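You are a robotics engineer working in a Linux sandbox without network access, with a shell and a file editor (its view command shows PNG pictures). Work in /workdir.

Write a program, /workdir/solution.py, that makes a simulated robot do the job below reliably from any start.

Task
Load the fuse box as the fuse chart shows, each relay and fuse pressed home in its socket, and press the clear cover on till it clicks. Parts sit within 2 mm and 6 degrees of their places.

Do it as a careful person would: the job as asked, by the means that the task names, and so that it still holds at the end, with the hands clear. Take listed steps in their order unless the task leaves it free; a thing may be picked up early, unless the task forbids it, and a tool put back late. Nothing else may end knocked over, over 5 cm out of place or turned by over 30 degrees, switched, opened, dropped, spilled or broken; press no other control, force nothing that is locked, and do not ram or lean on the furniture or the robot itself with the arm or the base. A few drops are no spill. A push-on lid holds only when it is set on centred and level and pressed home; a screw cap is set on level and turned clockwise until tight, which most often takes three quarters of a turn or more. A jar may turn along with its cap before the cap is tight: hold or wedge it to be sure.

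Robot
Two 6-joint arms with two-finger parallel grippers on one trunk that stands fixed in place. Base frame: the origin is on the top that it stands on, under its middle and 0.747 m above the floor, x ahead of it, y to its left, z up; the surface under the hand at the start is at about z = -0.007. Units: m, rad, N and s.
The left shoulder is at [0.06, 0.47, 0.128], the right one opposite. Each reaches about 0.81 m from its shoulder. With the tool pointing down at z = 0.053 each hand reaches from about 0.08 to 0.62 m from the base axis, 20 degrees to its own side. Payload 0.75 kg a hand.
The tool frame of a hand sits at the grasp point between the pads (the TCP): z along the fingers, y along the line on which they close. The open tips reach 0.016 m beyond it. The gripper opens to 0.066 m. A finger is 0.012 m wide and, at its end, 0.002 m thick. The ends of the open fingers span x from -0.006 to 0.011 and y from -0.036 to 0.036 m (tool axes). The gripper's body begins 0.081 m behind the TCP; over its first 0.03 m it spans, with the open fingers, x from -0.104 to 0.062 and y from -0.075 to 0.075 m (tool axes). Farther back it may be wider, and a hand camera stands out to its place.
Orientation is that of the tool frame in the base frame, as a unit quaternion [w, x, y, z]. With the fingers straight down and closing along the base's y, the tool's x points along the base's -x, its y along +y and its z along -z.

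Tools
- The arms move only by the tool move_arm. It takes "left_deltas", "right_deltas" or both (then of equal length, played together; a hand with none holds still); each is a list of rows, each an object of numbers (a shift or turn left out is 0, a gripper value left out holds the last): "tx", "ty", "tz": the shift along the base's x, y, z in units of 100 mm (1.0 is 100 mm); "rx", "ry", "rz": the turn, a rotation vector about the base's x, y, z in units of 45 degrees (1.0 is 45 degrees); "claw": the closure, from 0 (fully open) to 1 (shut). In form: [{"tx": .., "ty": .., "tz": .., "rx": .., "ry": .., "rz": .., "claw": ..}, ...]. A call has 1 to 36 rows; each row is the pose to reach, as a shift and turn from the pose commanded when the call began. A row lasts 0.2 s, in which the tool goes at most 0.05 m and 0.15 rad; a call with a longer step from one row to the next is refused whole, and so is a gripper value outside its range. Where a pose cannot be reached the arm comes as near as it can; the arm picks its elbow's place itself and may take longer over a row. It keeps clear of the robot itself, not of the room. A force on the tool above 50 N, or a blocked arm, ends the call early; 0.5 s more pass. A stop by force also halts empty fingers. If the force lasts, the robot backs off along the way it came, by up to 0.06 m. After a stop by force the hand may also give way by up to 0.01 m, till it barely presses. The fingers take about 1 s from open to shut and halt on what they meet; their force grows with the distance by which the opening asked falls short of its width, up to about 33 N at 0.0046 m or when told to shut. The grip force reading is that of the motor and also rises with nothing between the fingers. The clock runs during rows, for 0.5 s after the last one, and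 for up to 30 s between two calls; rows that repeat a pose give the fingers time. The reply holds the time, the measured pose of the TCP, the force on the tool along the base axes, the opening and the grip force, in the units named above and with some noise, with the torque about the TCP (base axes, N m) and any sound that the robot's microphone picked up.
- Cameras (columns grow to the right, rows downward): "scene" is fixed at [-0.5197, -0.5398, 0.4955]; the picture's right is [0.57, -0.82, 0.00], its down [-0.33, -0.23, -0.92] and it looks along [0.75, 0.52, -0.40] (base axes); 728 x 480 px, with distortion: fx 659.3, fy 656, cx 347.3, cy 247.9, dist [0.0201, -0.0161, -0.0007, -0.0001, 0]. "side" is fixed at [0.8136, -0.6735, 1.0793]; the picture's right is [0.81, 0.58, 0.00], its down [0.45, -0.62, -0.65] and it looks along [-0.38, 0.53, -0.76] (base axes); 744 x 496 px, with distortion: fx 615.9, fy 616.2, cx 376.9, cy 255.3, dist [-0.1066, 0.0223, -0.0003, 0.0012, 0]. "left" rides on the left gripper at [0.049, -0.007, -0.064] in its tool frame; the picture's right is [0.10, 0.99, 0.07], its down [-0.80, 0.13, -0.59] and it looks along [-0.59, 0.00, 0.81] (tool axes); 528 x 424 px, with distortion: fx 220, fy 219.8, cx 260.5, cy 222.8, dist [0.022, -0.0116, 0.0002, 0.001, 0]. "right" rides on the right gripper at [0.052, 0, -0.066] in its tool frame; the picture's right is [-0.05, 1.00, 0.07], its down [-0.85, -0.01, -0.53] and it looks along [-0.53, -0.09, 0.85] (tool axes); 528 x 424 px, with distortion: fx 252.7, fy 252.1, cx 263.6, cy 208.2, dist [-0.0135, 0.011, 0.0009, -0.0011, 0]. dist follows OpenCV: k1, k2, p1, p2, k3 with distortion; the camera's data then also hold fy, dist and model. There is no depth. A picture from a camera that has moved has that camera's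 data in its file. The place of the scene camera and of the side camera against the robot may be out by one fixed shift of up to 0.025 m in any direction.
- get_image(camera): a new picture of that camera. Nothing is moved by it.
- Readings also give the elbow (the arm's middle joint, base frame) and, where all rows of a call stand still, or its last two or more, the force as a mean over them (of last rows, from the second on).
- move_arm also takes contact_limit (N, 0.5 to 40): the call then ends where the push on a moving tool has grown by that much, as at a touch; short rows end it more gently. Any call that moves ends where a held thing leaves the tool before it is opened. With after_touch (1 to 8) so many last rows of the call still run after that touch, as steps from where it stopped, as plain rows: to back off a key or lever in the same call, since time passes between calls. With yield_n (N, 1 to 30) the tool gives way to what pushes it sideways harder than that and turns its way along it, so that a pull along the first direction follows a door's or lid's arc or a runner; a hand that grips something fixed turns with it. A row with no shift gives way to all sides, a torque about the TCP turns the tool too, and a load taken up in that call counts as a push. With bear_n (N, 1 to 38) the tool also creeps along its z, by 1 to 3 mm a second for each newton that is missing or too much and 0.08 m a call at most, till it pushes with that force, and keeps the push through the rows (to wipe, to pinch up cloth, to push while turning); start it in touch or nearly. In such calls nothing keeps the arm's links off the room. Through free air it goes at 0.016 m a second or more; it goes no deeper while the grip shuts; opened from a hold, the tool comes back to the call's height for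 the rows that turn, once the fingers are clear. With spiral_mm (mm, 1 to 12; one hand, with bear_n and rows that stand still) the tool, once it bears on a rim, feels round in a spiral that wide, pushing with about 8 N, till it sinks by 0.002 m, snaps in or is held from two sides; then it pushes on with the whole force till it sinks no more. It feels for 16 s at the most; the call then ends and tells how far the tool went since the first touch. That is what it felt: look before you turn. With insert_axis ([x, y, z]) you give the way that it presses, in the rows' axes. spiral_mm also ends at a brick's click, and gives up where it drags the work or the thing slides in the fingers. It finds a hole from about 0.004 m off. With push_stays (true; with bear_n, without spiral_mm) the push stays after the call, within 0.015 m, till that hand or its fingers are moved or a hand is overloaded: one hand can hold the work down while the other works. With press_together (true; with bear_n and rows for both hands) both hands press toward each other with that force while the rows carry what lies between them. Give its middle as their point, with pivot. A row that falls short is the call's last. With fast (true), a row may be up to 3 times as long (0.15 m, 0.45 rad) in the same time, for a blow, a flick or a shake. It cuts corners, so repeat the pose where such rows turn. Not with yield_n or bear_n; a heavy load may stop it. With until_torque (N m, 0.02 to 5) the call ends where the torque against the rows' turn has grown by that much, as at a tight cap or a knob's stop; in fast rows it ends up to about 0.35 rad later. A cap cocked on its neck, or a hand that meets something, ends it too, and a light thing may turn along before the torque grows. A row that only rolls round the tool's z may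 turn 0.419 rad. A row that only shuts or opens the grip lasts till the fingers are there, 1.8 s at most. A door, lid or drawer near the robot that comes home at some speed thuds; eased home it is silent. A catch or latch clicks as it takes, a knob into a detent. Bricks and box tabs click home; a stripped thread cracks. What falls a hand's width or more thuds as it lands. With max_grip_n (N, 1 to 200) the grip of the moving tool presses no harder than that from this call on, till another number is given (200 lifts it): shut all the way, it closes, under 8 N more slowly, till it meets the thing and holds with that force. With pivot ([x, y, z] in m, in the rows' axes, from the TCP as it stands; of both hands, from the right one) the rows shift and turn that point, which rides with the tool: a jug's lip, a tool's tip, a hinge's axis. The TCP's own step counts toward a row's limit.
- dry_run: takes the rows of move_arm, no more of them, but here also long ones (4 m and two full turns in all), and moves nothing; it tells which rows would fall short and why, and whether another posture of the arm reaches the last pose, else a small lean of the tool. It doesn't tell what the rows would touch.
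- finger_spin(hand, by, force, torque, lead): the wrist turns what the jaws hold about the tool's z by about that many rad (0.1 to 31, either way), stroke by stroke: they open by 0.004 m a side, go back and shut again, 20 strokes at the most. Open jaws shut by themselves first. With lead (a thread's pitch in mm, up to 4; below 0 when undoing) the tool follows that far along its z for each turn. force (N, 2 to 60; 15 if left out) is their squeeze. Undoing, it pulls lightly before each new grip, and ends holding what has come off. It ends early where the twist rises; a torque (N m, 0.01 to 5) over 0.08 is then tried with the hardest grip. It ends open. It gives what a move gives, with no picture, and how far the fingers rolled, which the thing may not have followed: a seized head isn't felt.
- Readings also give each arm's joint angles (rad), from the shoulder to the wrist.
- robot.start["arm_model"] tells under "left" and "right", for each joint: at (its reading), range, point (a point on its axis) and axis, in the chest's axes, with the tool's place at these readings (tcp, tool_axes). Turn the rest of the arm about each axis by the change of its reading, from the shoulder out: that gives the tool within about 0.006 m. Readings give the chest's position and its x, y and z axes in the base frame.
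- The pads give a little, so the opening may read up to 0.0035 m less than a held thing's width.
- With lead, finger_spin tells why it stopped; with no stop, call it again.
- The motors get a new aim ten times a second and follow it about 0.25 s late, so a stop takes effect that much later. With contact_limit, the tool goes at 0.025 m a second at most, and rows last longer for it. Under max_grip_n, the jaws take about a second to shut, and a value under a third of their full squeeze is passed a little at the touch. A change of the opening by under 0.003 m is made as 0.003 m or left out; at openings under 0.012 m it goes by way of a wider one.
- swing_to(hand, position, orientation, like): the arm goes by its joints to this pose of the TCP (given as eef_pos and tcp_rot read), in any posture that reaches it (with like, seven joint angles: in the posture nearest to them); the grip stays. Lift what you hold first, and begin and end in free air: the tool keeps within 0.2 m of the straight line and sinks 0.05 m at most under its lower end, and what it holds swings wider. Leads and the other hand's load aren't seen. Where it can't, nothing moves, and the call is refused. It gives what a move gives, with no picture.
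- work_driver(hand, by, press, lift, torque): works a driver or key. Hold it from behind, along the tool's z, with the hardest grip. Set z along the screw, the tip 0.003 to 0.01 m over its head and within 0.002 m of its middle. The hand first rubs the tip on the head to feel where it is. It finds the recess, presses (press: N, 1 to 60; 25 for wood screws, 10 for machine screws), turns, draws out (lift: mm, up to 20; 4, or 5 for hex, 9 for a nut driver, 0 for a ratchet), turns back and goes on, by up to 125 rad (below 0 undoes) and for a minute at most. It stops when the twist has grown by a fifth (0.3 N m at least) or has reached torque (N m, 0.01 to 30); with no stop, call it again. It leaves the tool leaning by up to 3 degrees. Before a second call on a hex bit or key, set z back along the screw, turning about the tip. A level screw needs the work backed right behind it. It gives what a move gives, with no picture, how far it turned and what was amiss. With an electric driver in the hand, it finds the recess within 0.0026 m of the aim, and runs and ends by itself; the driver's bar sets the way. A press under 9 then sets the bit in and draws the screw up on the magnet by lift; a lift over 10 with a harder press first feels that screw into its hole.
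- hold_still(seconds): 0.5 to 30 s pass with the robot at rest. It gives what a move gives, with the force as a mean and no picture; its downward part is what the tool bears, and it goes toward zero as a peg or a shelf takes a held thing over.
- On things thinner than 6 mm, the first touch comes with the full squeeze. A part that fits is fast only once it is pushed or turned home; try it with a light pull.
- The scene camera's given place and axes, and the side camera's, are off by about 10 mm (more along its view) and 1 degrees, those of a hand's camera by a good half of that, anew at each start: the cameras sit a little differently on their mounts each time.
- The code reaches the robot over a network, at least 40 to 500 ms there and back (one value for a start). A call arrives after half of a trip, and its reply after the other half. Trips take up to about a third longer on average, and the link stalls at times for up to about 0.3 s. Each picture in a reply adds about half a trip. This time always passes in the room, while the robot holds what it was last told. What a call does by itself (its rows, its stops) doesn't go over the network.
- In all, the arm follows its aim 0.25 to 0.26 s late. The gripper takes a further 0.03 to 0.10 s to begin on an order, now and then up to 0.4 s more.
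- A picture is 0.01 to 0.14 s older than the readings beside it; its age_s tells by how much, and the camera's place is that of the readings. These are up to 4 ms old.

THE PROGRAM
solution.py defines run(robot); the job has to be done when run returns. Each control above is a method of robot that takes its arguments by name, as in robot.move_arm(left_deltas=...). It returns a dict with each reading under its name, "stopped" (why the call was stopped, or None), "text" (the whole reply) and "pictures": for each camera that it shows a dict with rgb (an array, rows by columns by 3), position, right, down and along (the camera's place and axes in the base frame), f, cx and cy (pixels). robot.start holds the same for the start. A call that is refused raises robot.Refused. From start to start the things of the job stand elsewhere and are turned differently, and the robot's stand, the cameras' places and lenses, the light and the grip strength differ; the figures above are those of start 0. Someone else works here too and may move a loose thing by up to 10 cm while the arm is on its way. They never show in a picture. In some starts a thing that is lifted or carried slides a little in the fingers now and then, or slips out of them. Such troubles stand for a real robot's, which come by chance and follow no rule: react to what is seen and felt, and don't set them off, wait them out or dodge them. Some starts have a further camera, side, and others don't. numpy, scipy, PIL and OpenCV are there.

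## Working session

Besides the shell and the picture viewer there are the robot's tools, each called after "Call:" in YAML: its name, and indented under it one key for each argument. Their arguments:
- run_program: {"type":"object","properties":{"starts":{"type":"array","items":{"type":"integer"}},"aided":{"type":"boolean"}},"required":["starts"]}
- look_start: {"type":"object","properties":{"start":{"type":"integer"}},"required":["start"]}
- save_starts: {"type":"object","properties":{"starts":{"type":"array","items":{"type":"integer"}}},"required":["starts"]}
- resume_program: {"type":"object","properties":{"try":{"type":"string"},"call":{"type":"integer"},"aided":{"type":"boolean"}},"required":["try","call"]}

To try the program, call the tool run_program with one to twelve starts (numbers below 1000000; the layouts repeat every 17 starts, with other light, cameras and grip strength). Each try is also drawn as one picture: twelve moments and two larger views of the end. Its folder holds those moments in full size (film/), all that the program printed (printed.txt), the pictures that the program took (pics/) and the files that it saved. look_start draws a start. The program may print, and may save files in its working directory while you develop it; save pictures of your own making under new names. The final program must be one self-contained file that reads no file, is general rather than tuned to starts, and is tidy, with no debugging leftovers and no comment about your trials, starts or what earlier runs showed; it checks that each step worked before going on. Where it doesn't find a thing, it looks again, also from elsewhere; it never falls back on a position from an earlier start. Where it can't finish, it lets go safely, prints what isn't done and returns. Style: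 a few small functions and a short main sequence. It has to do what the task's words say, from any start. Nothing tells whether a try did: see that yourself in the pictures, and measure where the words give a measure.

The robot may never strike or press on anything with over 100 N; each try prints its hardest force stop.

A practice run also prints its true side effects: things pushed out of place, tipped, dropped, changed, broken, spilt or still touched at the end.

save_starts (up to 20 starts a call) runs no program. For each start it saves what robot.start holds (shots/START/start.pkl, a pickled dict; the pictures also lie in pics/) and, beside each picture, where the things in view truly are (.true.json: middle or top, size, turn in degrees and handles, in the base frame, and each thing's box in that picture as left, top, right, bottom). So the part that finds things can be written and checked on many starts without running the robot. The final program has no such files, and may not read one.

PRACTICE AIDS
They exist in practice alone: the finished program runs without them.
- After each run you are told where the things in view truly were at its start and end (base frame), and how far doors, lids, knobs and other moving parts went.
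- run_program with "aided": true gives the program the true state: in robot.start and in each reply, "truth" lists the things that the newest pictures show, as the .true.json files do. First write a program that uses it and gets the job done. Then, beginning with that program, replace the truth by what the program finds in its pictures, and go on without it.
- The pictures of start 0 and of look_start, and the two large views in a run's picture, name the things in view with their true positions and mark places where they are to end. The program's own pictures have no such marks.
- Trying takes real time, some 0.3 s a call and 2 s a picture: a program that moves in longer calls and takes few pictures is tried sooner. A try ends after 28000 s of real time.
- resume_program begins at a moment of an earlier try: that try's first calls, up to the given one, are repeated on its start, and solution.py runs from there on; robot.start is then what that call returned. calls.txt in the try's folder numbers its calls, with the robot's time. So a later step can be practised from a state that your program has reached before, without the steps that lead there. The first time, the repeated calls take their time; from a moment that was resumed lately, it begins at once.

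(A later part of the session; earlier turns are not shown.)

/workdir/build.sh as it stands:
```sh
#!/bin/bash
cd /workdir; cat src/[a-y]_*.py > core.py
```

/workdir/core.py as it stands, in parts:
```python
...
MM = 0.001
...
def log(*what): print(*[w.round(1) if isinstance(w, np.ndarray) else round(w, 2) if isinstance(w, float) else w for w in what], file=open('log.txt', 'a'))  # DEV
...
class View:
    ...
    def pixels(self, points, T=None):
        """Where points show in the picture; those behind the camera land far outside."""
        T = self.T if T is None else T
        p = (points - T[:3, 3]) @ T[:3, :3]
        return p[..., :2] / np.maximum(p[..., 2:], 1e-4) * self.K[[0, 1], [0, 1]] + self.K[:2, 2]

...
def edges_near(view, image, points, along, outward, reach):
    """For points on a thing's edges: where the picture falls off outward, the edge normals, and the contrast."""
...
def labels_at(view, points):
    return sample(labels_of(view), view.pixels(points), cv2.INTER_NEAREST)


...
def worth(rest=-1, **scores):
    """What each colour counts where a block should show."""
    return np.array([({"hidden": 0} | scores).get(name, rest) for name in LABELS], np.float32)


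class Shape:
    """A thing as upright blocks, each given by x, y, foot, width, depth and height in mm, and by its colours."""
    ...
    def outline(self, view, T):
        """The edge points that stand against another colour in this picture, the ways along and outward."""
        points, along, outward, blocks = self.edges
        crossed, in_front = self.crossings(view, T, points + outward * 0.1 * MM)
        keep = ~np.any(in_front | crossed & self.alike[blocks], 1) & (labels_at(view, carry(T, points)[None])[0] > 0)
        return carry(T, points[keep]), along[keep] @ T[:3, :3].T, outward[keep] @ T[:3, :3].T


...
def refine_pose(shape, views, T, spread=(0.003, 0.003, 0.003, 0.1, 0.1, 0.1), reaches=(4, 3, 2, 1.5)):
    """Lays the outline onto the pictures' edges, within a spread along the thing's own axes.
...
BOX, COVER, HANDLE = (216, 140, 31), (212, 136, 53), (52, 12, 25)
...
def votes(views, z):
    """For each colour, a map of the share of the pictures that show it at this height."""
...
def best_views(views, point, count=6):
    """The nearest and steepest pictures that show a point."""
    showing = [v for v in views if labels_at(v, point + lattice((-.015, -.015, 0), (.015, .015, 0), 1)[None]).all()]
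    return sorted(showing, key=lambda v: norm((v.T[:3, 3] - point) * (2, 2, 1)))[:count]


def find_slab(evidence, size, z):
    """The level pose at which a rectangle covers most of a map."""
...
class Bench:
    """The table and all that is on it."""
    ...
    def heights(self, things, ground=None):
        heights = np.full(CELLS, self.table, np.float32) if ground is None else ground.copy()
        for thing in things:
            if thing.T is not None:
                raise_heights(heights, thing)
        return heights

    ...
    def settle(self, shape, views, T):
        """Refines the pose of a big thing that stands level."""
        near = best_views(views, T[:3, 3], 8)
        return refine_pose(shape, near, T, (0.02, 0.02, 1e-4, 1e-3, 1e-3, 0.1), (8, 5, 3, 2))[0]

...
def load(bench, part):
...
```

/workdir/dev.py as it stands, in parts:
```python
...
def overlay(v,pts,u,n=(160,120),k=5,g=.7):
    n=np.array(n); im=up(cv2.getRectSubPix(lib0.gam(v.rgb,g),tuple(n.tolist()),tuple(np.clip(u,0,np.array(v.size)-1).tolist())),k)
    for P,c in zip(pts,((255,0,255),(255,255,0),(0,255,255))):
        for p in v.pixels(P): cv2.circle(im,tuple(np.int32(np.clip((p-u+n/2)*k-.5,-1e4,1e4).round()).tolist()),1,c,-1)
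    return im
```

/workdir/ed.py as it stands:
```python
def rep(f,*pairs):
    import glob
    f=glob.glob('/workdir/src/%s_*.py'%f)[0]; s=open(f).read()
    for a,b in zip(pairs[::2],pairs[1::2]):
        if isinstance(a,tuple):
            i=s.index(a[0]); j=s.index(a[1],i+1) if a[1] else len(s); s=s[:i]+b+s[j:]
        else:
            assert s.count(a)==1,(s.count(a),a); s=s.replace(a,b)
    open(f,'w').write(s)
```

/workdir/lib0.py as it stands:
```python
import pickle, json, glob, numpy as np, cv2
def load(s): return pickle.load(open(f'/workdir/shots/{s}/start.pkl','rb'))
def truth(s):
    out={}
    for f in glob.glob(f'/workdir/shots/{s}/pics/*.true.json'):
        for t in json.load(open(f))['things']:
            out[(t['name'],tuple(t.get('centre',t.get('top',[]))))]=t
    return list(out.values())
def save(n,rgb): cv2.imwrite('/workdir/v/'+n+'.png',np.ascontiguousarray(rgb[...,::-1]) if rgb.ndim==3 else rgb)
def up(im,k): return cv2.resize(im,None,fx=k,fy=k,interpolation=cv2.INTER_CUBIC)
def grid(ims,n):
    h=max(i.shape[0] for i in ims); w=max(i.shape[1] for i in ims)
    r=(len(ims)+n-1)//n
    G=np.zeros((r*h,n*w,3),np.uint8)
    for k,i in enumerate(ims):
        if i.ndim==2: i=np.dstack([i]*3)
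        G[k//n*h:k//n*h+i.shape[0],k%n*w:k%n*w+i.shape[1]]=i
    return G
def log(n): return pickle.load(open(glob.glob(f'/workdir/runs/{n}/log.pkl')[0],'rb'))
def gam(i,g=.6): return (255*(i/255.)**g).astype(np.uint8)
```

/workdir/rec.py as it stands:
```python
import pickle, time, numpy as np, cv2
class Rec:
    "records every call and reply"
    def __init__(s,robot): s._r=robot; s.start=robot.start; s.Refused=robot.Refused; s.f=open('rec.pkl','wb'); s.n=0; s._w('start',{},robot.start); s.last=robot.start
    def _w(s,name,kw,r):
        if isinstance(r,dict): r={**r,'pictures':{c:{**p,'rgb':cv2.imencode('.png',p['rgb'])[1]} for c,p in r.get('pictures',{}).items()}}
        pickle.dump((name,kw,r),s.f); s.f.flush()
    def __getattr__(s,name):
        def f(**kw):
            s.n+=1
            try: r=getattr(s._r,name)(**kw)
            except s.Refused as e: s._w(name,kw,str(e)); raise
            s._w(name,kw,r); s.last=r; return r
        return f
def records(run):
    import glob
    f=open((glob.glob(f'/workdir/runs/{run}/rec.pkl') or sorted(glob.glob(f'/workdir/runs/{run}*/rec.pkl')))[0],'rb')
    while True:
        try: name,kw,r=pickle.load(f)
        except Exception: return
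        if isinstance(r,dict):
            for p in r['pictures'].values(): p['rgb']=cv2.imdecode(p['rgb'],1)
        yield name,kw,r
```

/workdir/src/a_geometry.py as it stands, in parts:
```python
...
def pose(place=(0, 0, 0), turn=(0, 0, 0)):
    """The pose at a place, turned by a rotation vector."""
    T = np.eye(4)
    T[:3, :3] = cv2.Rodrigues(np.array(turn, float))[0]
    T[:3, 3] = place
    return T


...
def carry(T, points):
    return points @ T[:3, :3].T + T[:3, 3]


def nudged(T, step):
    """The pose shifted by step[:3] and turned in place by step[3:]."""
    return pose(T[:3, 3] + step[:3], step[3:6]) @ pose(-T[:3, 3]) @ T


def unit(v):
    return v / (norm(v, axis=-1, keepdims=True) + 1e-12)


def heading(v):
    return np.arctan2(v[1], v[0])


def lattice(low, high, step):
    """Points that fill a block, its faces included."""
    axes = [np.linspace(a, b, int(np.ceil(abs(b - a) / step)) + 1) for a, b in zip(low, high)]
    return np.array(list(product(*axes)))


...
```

View /workdir/v/p.png

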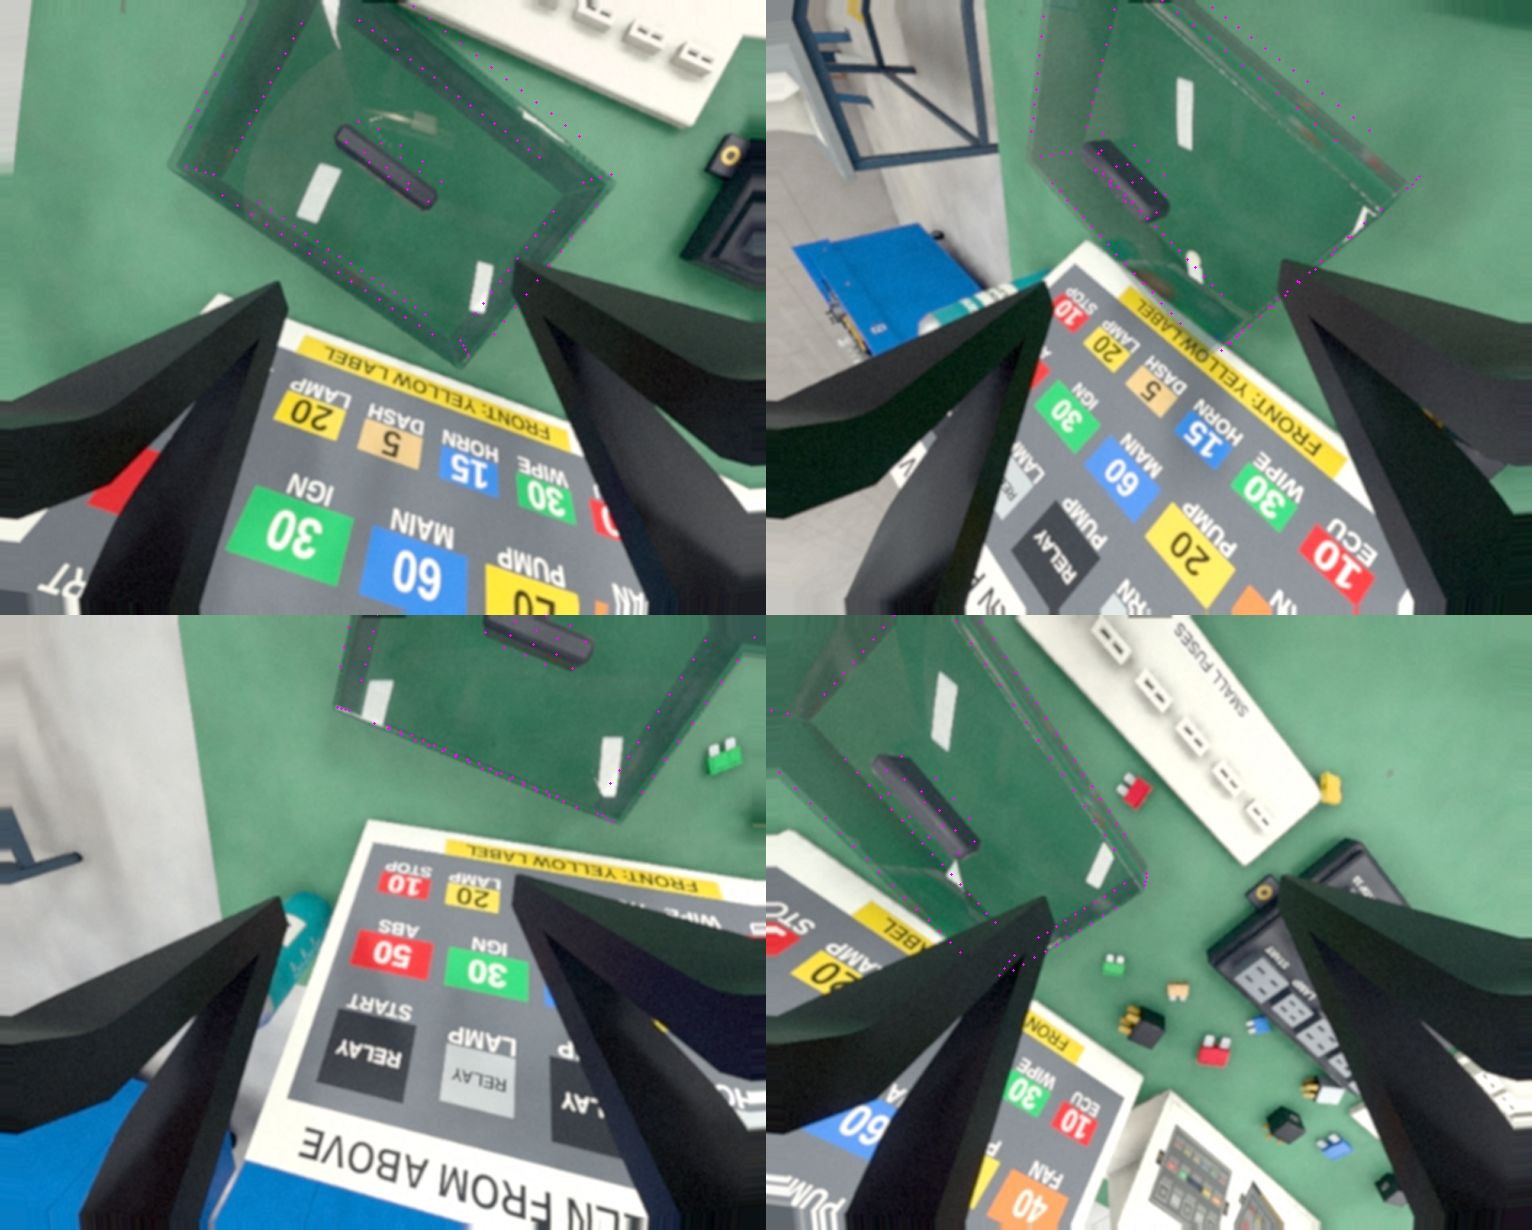

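```bash
cd /workdir && export OMP_NUM_THREADS=1 && cat > cd.py <<'E'
from dev import *
from scipy.optimize import minimize
b,U=pickle.load(open('/tmp/c8.pkl','rb'))
C=[v for v in U if v.n>572]+best_views([v for v in U if v.n<180],b.cover.T[:3,3],6)
def mk(d): return Shape([(0,0,0,*d[:3],worth(0,tint=1,table=-1)),(0,0,d[2],*d[3:6],worth(black=1))],b.scale)
d=np.array([208,134,53,54,10,25.]); T=nudged(b.cover.T,np.r_[.004,0,0,0,0,0])
for reach in (8,6,4,3,2,2,1.5,1.5):
    S=mk(d); F=[]
    for v in C:
        P,al,ou=S.outline(v,T); uv,n,c=edges_near(v,np.float32(v.rgb),P,al,ou,reach); k=c>5
        L=carry(inv(T),P[k]); blk=((abs(L[:,:2])<(.04,.02)).all(1)).astype(int); F.append((v,(L-S.middles[blk])/S.halves[blk],blk,uv[k],n[k]))
    def res(x):
        dd=(d+x[3:])*MM*b.scale; h=dd.reshape(2,3)/2; m=np.array([[0,0,h[0,2]],[0,0,dd[2]+h[1,2]]]); TT=nudged(T,np.r_[x[:2]*MM,0,0,0,x[2]/100])
        return np.concatenate([((v.pixels(carry(TT,m[k]+u*h[k]))-uv)*n).sum(1) for v,u,k,uv,n in F])
    f=least_squares(res,np.zeros(9),loss='cauchy',f_scale=reach/4); x=f.x; d=d+x[3:]; T=nudged(T,np.r_[x[:2]*MM,0,0,0,x[2]/100]); print(d.round(1),T[:2,3],np.degrees(heading(T[:,0])).round(1),np.mean(abs(f.fun)<.7).round(2),len(f.fun))
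S=mk(d); ims=[overlay(v,[carry(T,S.edges[0])],v.pixels(T[:3,3]+Z*.07),(128,96),3) for v in C[:4]]
B=pickle.load(open('runs/016_start8/s180.pkl','rb')).box; W=best_views([v for v in U if v.n<180],B.T[:3,3],30)
W=sorted(W,key=lambda v:unit(v.T[:3,3]-B.T[:3,3])[2])
im2=[overlay(v,[carry(B.T,B.edges[0][B.edges[3]<2])],v.pixels(B.T[:3,3]+Z*.02),(256,192),3) for v in (W[1],W[-2])]
save('p',np.vstack([grid(ims,4),grid(im2,2)]))
E
python cd.py
```

```text
[212.1 138.8  52.   56.9   7.2  24.9] [ 0.4047 -0.3159] 73.7 0.2 420
[212.2 139.1  52.7  60.2   4.1  24.1] [ 0.4045 -0.316 ] 73.3 0.24 405
[212.2 139.   53.3  60.2   5.   22. ] [ 0.4049 -0.3162] 73.5 0.38 361
[212.1 138.5  53.9  59.9   5.6  20.7] [ 0.4052 -0.3163] 73.6 0.53 353
[212.2 138.4  53.9  59.7   6.3  20.3] [ 0.4053 -0.3163] 73.8 0.71 309
[212.2 138.4  54.   59.7   6.6  20.2] [ 0.4055 -0.3164] 73.9 0.7 311
[212.3 138.4  54.   59.5   6.7  20.3] [ 0.4054 -0.3163] 73.9 0.83 272
[212.3 138.4  54.   59.7   6.5  20.6] [ 0.4055 -0.3163] 73.9 0.82 266
```

View /workdir/v/p.png

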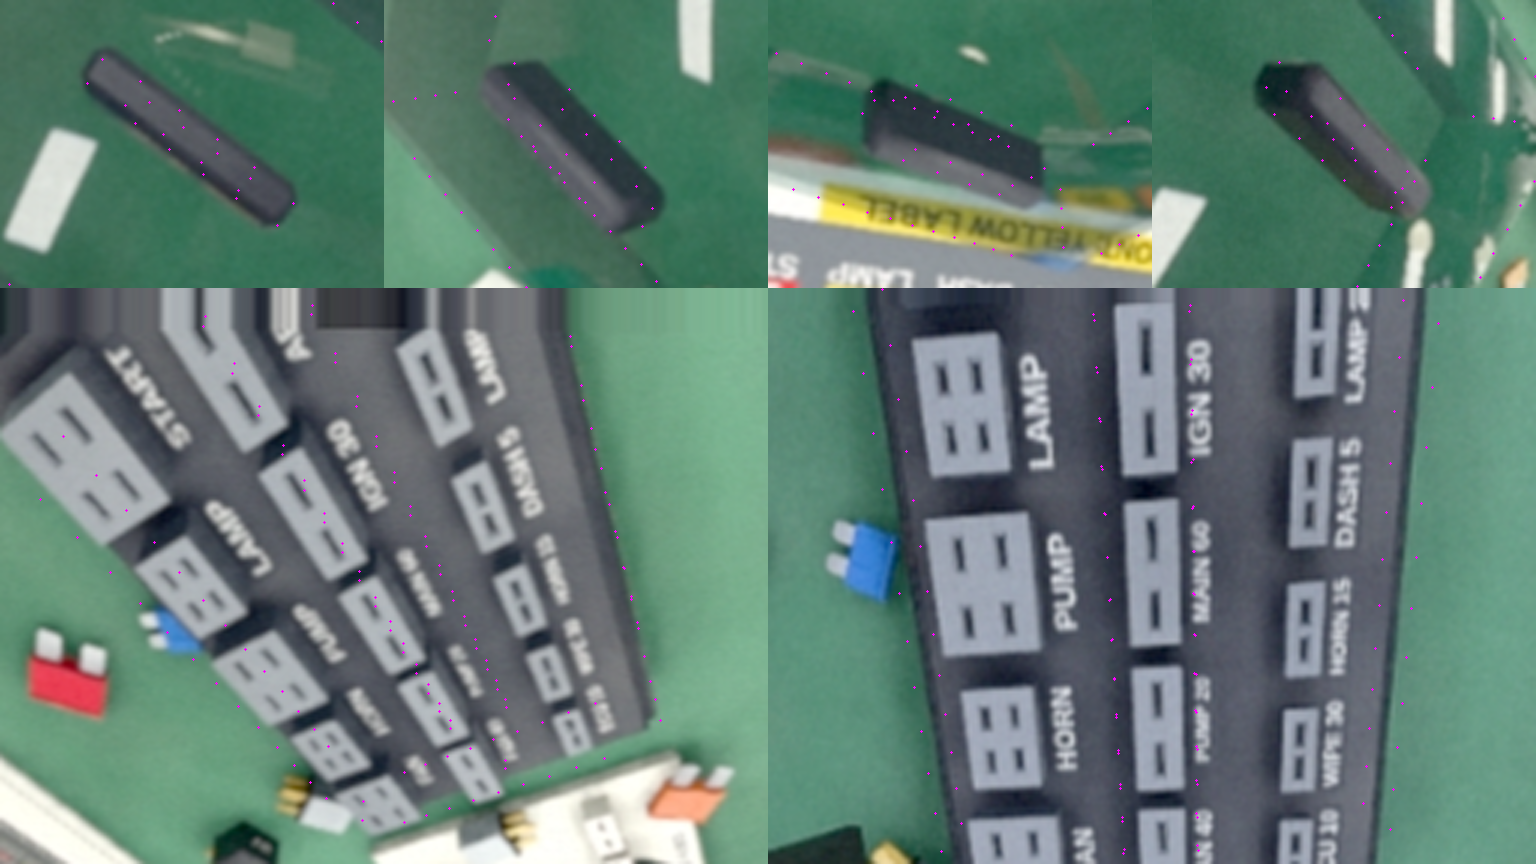

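```bash
cd /workdir && export OMP_NUM_THREADS=1 && cat > cd2.py <<'E'
from dev import *
b,U=pickle.load(open('/tmp/c8.pkl','rb'))
B0=pickle.load(open('runs/016_start8/s180.pkl','rb')).box.T
S=Shape([(0,0,0,212,138,22,worth()),(0,0,22,206,132,8,worth())],b.scale)
cands=[]
for v in U:
    if v.n<200 or v.n>572:
        B=B0 if v.n<200 else b.box.T
        for sx,sy in product((-1,1),(-1,1)):
            c=carry(B,np.array([sx*106,sy*69,20])*MM*b.scale); d=v.T[:3,3]-c
            if labels_at(v,c+lattice((-.02,-.02,0),(.02,.02,0),1)[None]).all() and d@(B[:3,:3]@(sx,sy,0))>0: cands.append((norm(d)/norm(unit(d)[:2]),v,B,c))
cands.sort(key=lambda c:c[0]); ims=[]
for _,v,B,c in cands[:6]:
    im=overlay(v,[],v.pixels(c),(100,90),5,.45); u=v.pixels(c)
    for p in v.pixels(carry(B,S.corners.reshape(-1,3))): cv2.circle(im,tuple(np.int32(np.clip((p-u+(50,45))*5,-1e4,1e4)).tolist()),2,(255,0,255),-1)
    ims.append(im)
save('p',grid(ims,3))
E
python cd2.py
```

```text
(no output)
```

View /workdir/v/p.png

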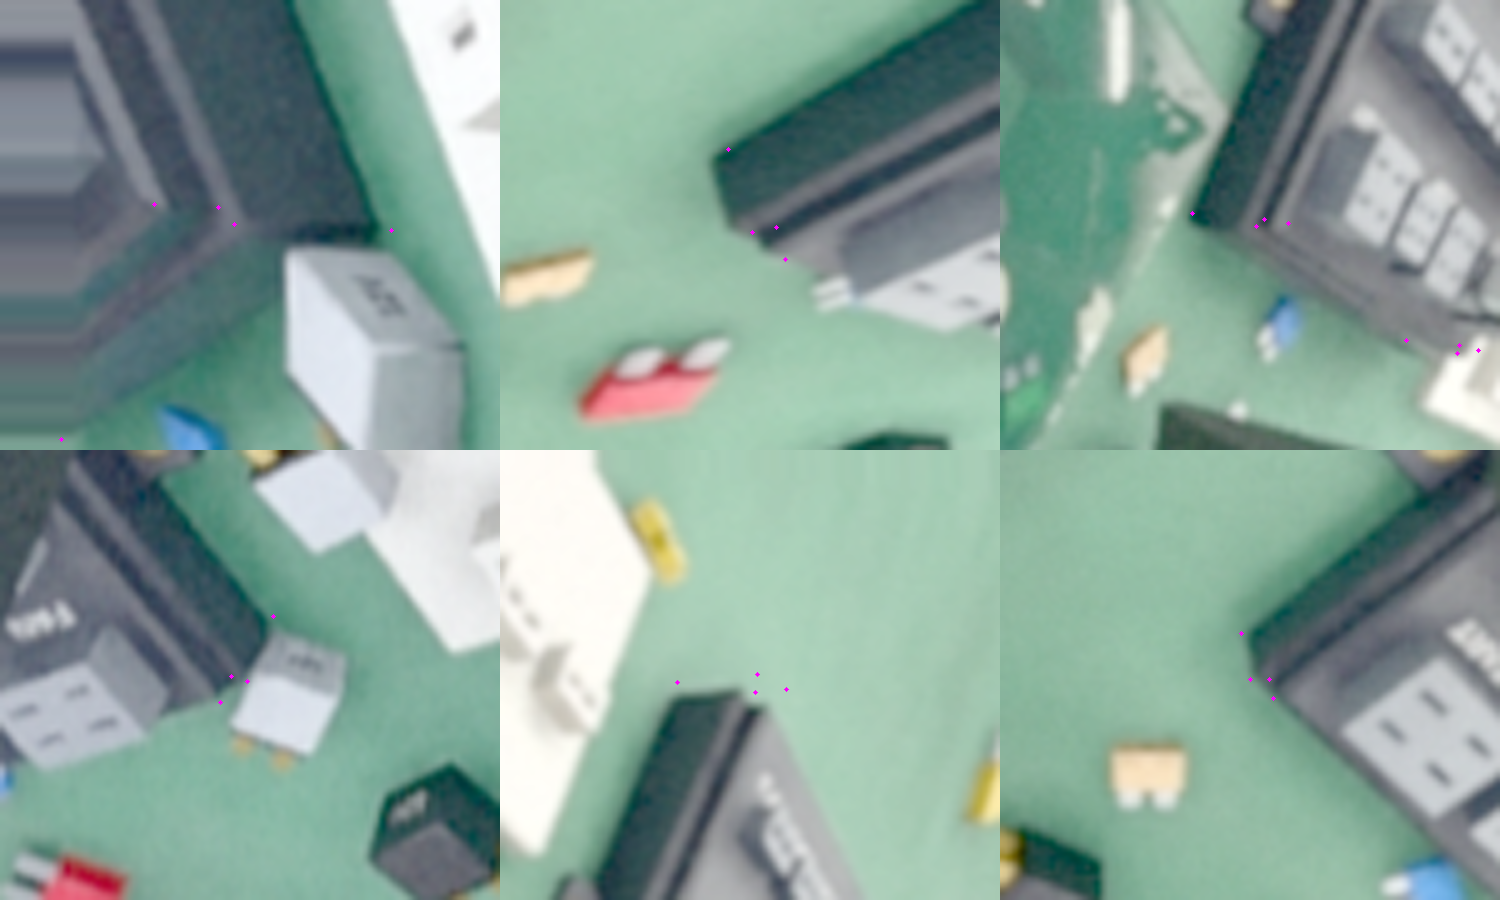

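```bash
cd /workdir && export OMP_NUM_THREADS=1 && python - <<'E'
from dev import *
b,U=pickle.load(open('/tmp/c8.pkl','rb'))
print([v.n for v in U if 463<v.n<490])
for n,(name,kw,r) in enumerate(records('016_start8')):
    if 470<n<486 and name=='move_arm': print(n,r['right_eef_pos'],r['right_joint angles'],r['right_contact_force'])
save('p',grid([lib0.gam(v.rgb,.8) for v in U if 463<v.n<484][-3:],3))
E
```

```text
[466, 468, 479, 486]
471 [0.356, -0.226, 0.0992] [0.609, 0.279, 0.0, 1.656, 0.155, 1.401, -0.162] [6.6, 5.1, -0.7]
473 [0.356, -0.226, 0.0992] [0.609, 0.279, 0.0, 1.656, 0.155, 1.401, -0.162] [6.1, 5.8, -0.5]
474 [0.3162, -0.2302, 0.0858] [0.932, 0.351, 0.0, 1.677, -0.318, 1.566, 2.51] [-2.7, -3.9, 0.6]
475 [0.312, -0.2238, 0.0267] [0.953, 0.449, 0.0, 1.742, -0.325, 1.401, 2.576] [-5.9, 3.1, 10.6]
476 [0.3124, -0.2235, 0.0244] [0.955, 0.452, 0.0, 1.745, -0.328, 1.393, 2.573] [-4.4, 6.0, 13.0]
477 [0.3124, -0.223, 0.0243] [0.953, 0.459, 0.0, 1.735, -0.325, 1.403, 2.564] [-6.2, 0.7, 11.6]
478 [0.3141, -0.2255, 0.0245] [0.944, 0.45, 0.0, 1.749, -0.325, 1.389, 2.569] [2.5, 8.9, 0.6]
480 [0.3151, -0.2253, 0.0201] [0.944, 0.459, 0.0, 1.749, -0.328, 1.379, 2.581] [-2.1, 3.0, 8.3]
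481 [0.3156, -0.2259, 0.0195] [0.941, 0.463, 0.0, 1.745, -0.325, 1.381, 2.574] [-3.5, 2.2, 11.4]
482 [0.3156, -0.2259, 0.0195] [0.941, 0.463, 0.0, 1.745, -0.325, 1.381, 2.574] [-0.9, 5.3, 13.3]
483 [0.3168, -0.2272, 0.0176] [0.939, 0.468, 0.0, 1.747, -0.332, 1.377, 2.583] [-0.2, 4.0, 13.0]
484 [0.3203, -0.2271, 0.0174] [0.935, 0.469, 0.0, 1.744, -0.339, 1.372, 2.587] [1.0, 4.4, 11.2]
485 [0.3169, -0.2302, 0.0864] [0.929, 0.349, 0.0, 1.677, -0.316, 1.564, 2.508] [-0.6, -0.4, -5.0]
```

View /workdir/v/p.png

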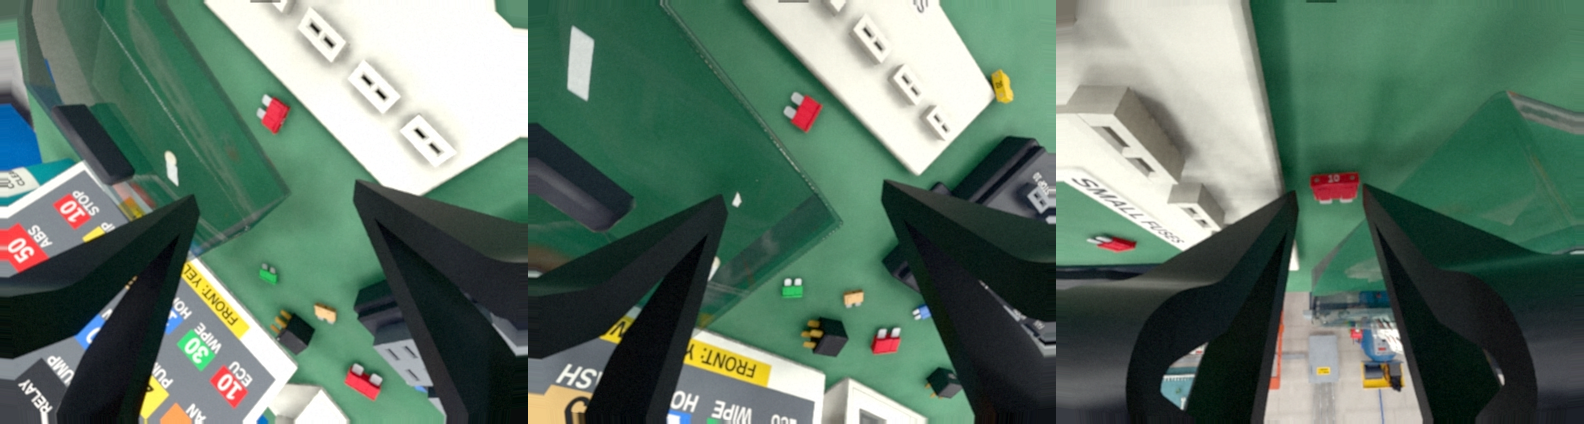

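```bash
cd /workdir && export OMP_NUM_THREADS=1 && python - <<'E'
from ed import rep
rep('f','BOX, COVER, HANDLE = (216, 140, 31), (212, 136, 53), (52, 12, 25)','BOX, LEDGE, COVER, HANDLE = (212, 138, 30), 22, (212, 138, 54), (59, 9, 20)',
'''        return refine_pose(shape, near, T, (0.02, 0.02, 1e-4, 1e-3, 1e-3, 0.1), (8, 5, 3, 2))[0]
''','''        fits = [refine_pose(shape, near, T @ pose(shift), (0.02, 0.02, 3e-4, 1e-3, 1e-3, 0.1), (6, 4, 3, 2, 1.5))
                for shift in lattice((-0.006, -0.006, 0), (0.006, 0.006, 0), 0.0061)]
        log('settle', np.array([f[1] for f in fits]) * 100, (max(fits, key=lambda fit: fit[1])[0] - T)[:3, 3] * 1e3)  # DEV
        return max(fits, key=lambda fit: fit[1])[0]
''')
E
./build.sh; cat > tc.py <<'E'
from dev import *
core.log=print
ims=[]
for st in map(int,sys.argv[1:]):
    A,V,B,s=pickle.load(open('/tmp/s%d.pkl'%st,'rb'))
    for v in V: v.arm.load=None; v.labels=None
    b=Bench(list(A.values()),B,s); floor,top=votes(V,b.table),votes(V,b.table+.054*s)
    boxed = b.heights([b.box]) > b.table + MM
    slab=find_slab((floor['tint']+top['tint']-3*floor['table']-3*top['table'])*~boxed,b.cover.halves[0]*2,b.table)
    t=time.time(); T=b.settle(b.cover,V,slab); print(st,T[:3,3],np.degrees(heading(T[:,0])).round(),'box',B[:2,3],np.degrees(heading(B[:,0])).round(),round(time.time()-t,1))
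    v=best_views(V,T[:3,3]+Z*.05,1)[0]; ims.append(overlay(v,[carry(T,b.cover.edges[0])],v.pixels(T[:3,3]+Z*.05),(300,300),1.05))
save('p',grid(ims,5))
E
python tc.py 1 2 5 6 7 8 9 11 12 15
```

```text
settle [34.5455 67.013  67.013  39.7403 68.0519 66.4935 40.5195 67.2727 66.4935] [-2.7187 -1.0737  0.3827]
1 [ 0.4413 -0.3531 -0.0034] 105.0 box [ 0.2682 -0.0327] -82.0 0.5
settle [31.1953 57.1014 57.3913 32.4561 59.1304 57.971  30.9942 59.7101 59.4203] [-3.2559 -0.0497  0.3094]
2 [ 0.3967 -0.264  -0.0026] 86.0 box [0.2973 0.0262] -85.0 0.5
settle [58.9286 60.2041 59.949  57.9082 58.6735 59.4388 58.1633 60.2041 59.6939] [ 0.8312 -1.365   0.385 ]
5 [ 0.2968  0.2906 -0.0009] 89.0 box [ 0.2773 -0.0086] -84.0 0.5
settle [45.2174 47.6879 57.4713 45.6647 46.8391 54.023  42.8161 47.3988 57.8797] [ 0.3561 -2.5609  0.4411]
6 [ 0.3804 -0.2906  0.0002] 90.0 box [ 0.2984 -0.0135] -87.0 0.5
settle [68.6375 68.299  68.3805 69.9229 68.3805 68.8144 68.6375 69.4087 68.299 ] [-1.1053 -0.2009  0.5497]
7 [ 0.4709 -0.2162  0.0008] 104.0 box [0.3088 0.0219] -84.0 0.5
settle [66.3014 66.5753 64.3836 64.3836 64.5604 67.5824 66.3014 66.0274 63.5616] [-0.0131 -2.6342  0.7477]
8 [ 0.4    -0.3146 -0.0021] 75.0 box [0.3102 0.0246] -92.0 0.5
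settle [38.6667 57.8249 62.069  40.5333 58.8859 61.2732 38.7701 56.3492 59.1512] [-1.676   1.9261  0.6604]
9 [ 0.4143 -0.2541 -0.0069] 81.0 box [0.3651 0.019 ] 87.0 0.5
settle [42.4581 56.5826 56.0224 36.1582 60.3933 55.4622 17.2805 36.3889 34.7222] [-1.6088 -4.0461  0.7624]
11 [ 0.4144 -0.228  -0.0008] 89.0 box [ 0.3795 -0.0293] 179.0 0.5
settle [62.645  60.3248 63.3411 61.4849 63.109  64.7332 63.3411 63.8051 61.2529] [ 0.0949 -0.4338  0.8326]
12 [ 0.3841 -0.2364 -0.002 ] 88.0 box [0.2445 0.0902] -91.0 0.5
settle [31.0448 34.0361 62.908  32.4405 48.4756 61.1276 31.4371 29.6178 61.9883] [-9.1959 -3.3533 -0.2345]
15 [ 0.4108 -0.3034 -0.0024] 98.0 box [ 0.2256 -0.092 ] -177.0 0.5
```

View /workdir/v/p.png

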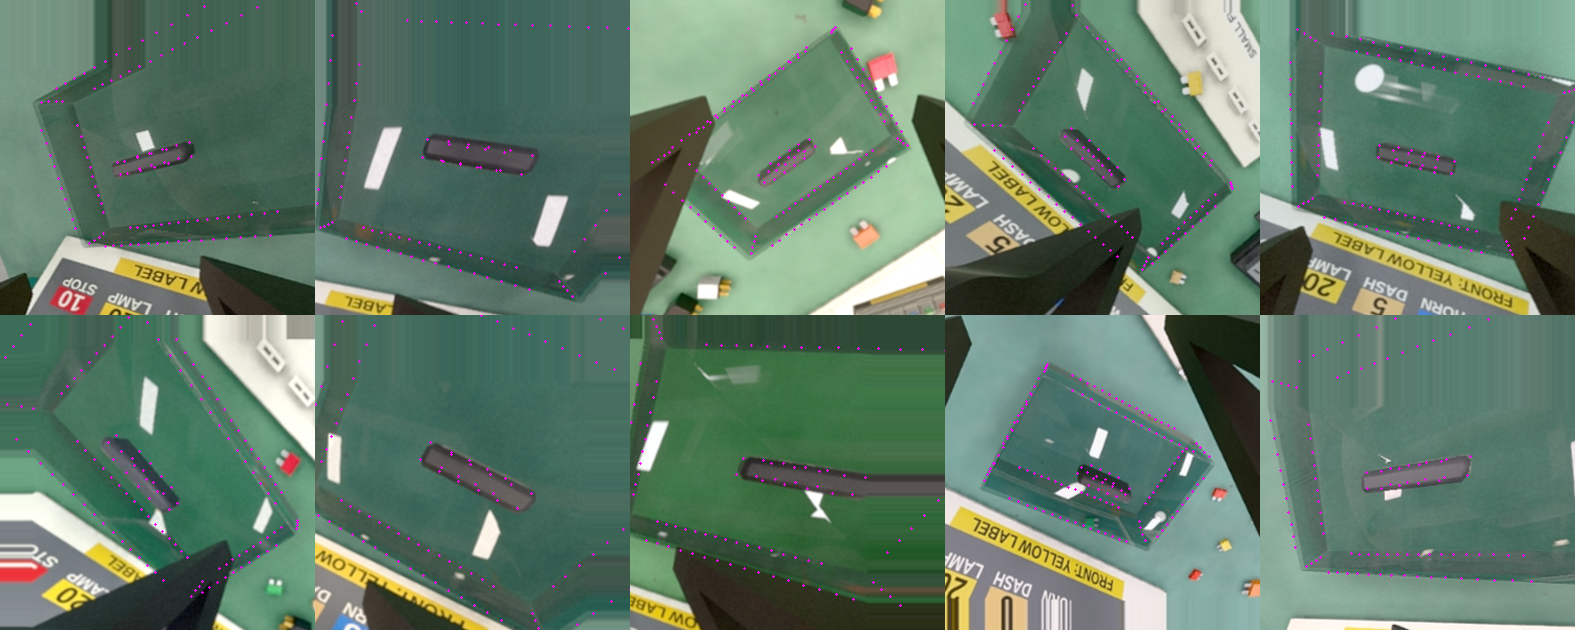

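```bash
cd /workdir && export OMP_NUM_THREADS=1 && python - <<'E'
from dev import *
for n,(name,kw,r) in enumerate(records('016_start8')):
    if n in(526,): 
        for t in r['truth'][:2]+r['truth'][-1:]: print(t)
        print([t['name'] for t in r['truth']])
    if n==576: print([t['name'] for t in r['truth']])
E
```

```text
{'name': 'fuse box', 'centre': [0.306, 0.028, 0.02], 'size': [0.267, 0.151, 0.047], 'yaw': -91.0, 'tilt': 0, 'foot_top_z': [-0.003, 0.044]}
{'name': 'power relay', 'centre': [0.355, 0.111, 0.052], 'size': [0.03, 0.024, 0.041], 'yaw': 89.0, 'tilt': 0, 'foot_top_z': [0.032, 0.073]}
{'name': 'small blade fuse', 'centre': [0.216, -0.125, 0.005], 'size': [0.02, 0.006, 0.021], 'yaw': 42.0, 'tilt': 67, 'foot_top_z': [-0.006, 0.017]}
['fuse box', 'power relay', 'micro relay', 'power relay', 'micro relay', 'power relay', 'large blade fuse', 'large blade fuse', 'large blade fuse', 'large blade fuse', 'large blade fuse', 'small blade fuse', 'small blade fuse', 'small blade fuse', 'small blade fuse', 'small blade fuse']
['fuse box', 'power relay', 'micro relay', 'power relay', 'micro relay', 'power relay', 'large blade fuse', 'large blade fuse', 'large blade fuse', 'large blade fuse', 'large blade fuse', 'small blade fuse', 'small blade fuse', 'small blade fuse', 'small blade fuse', 'small blade fuse']
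```

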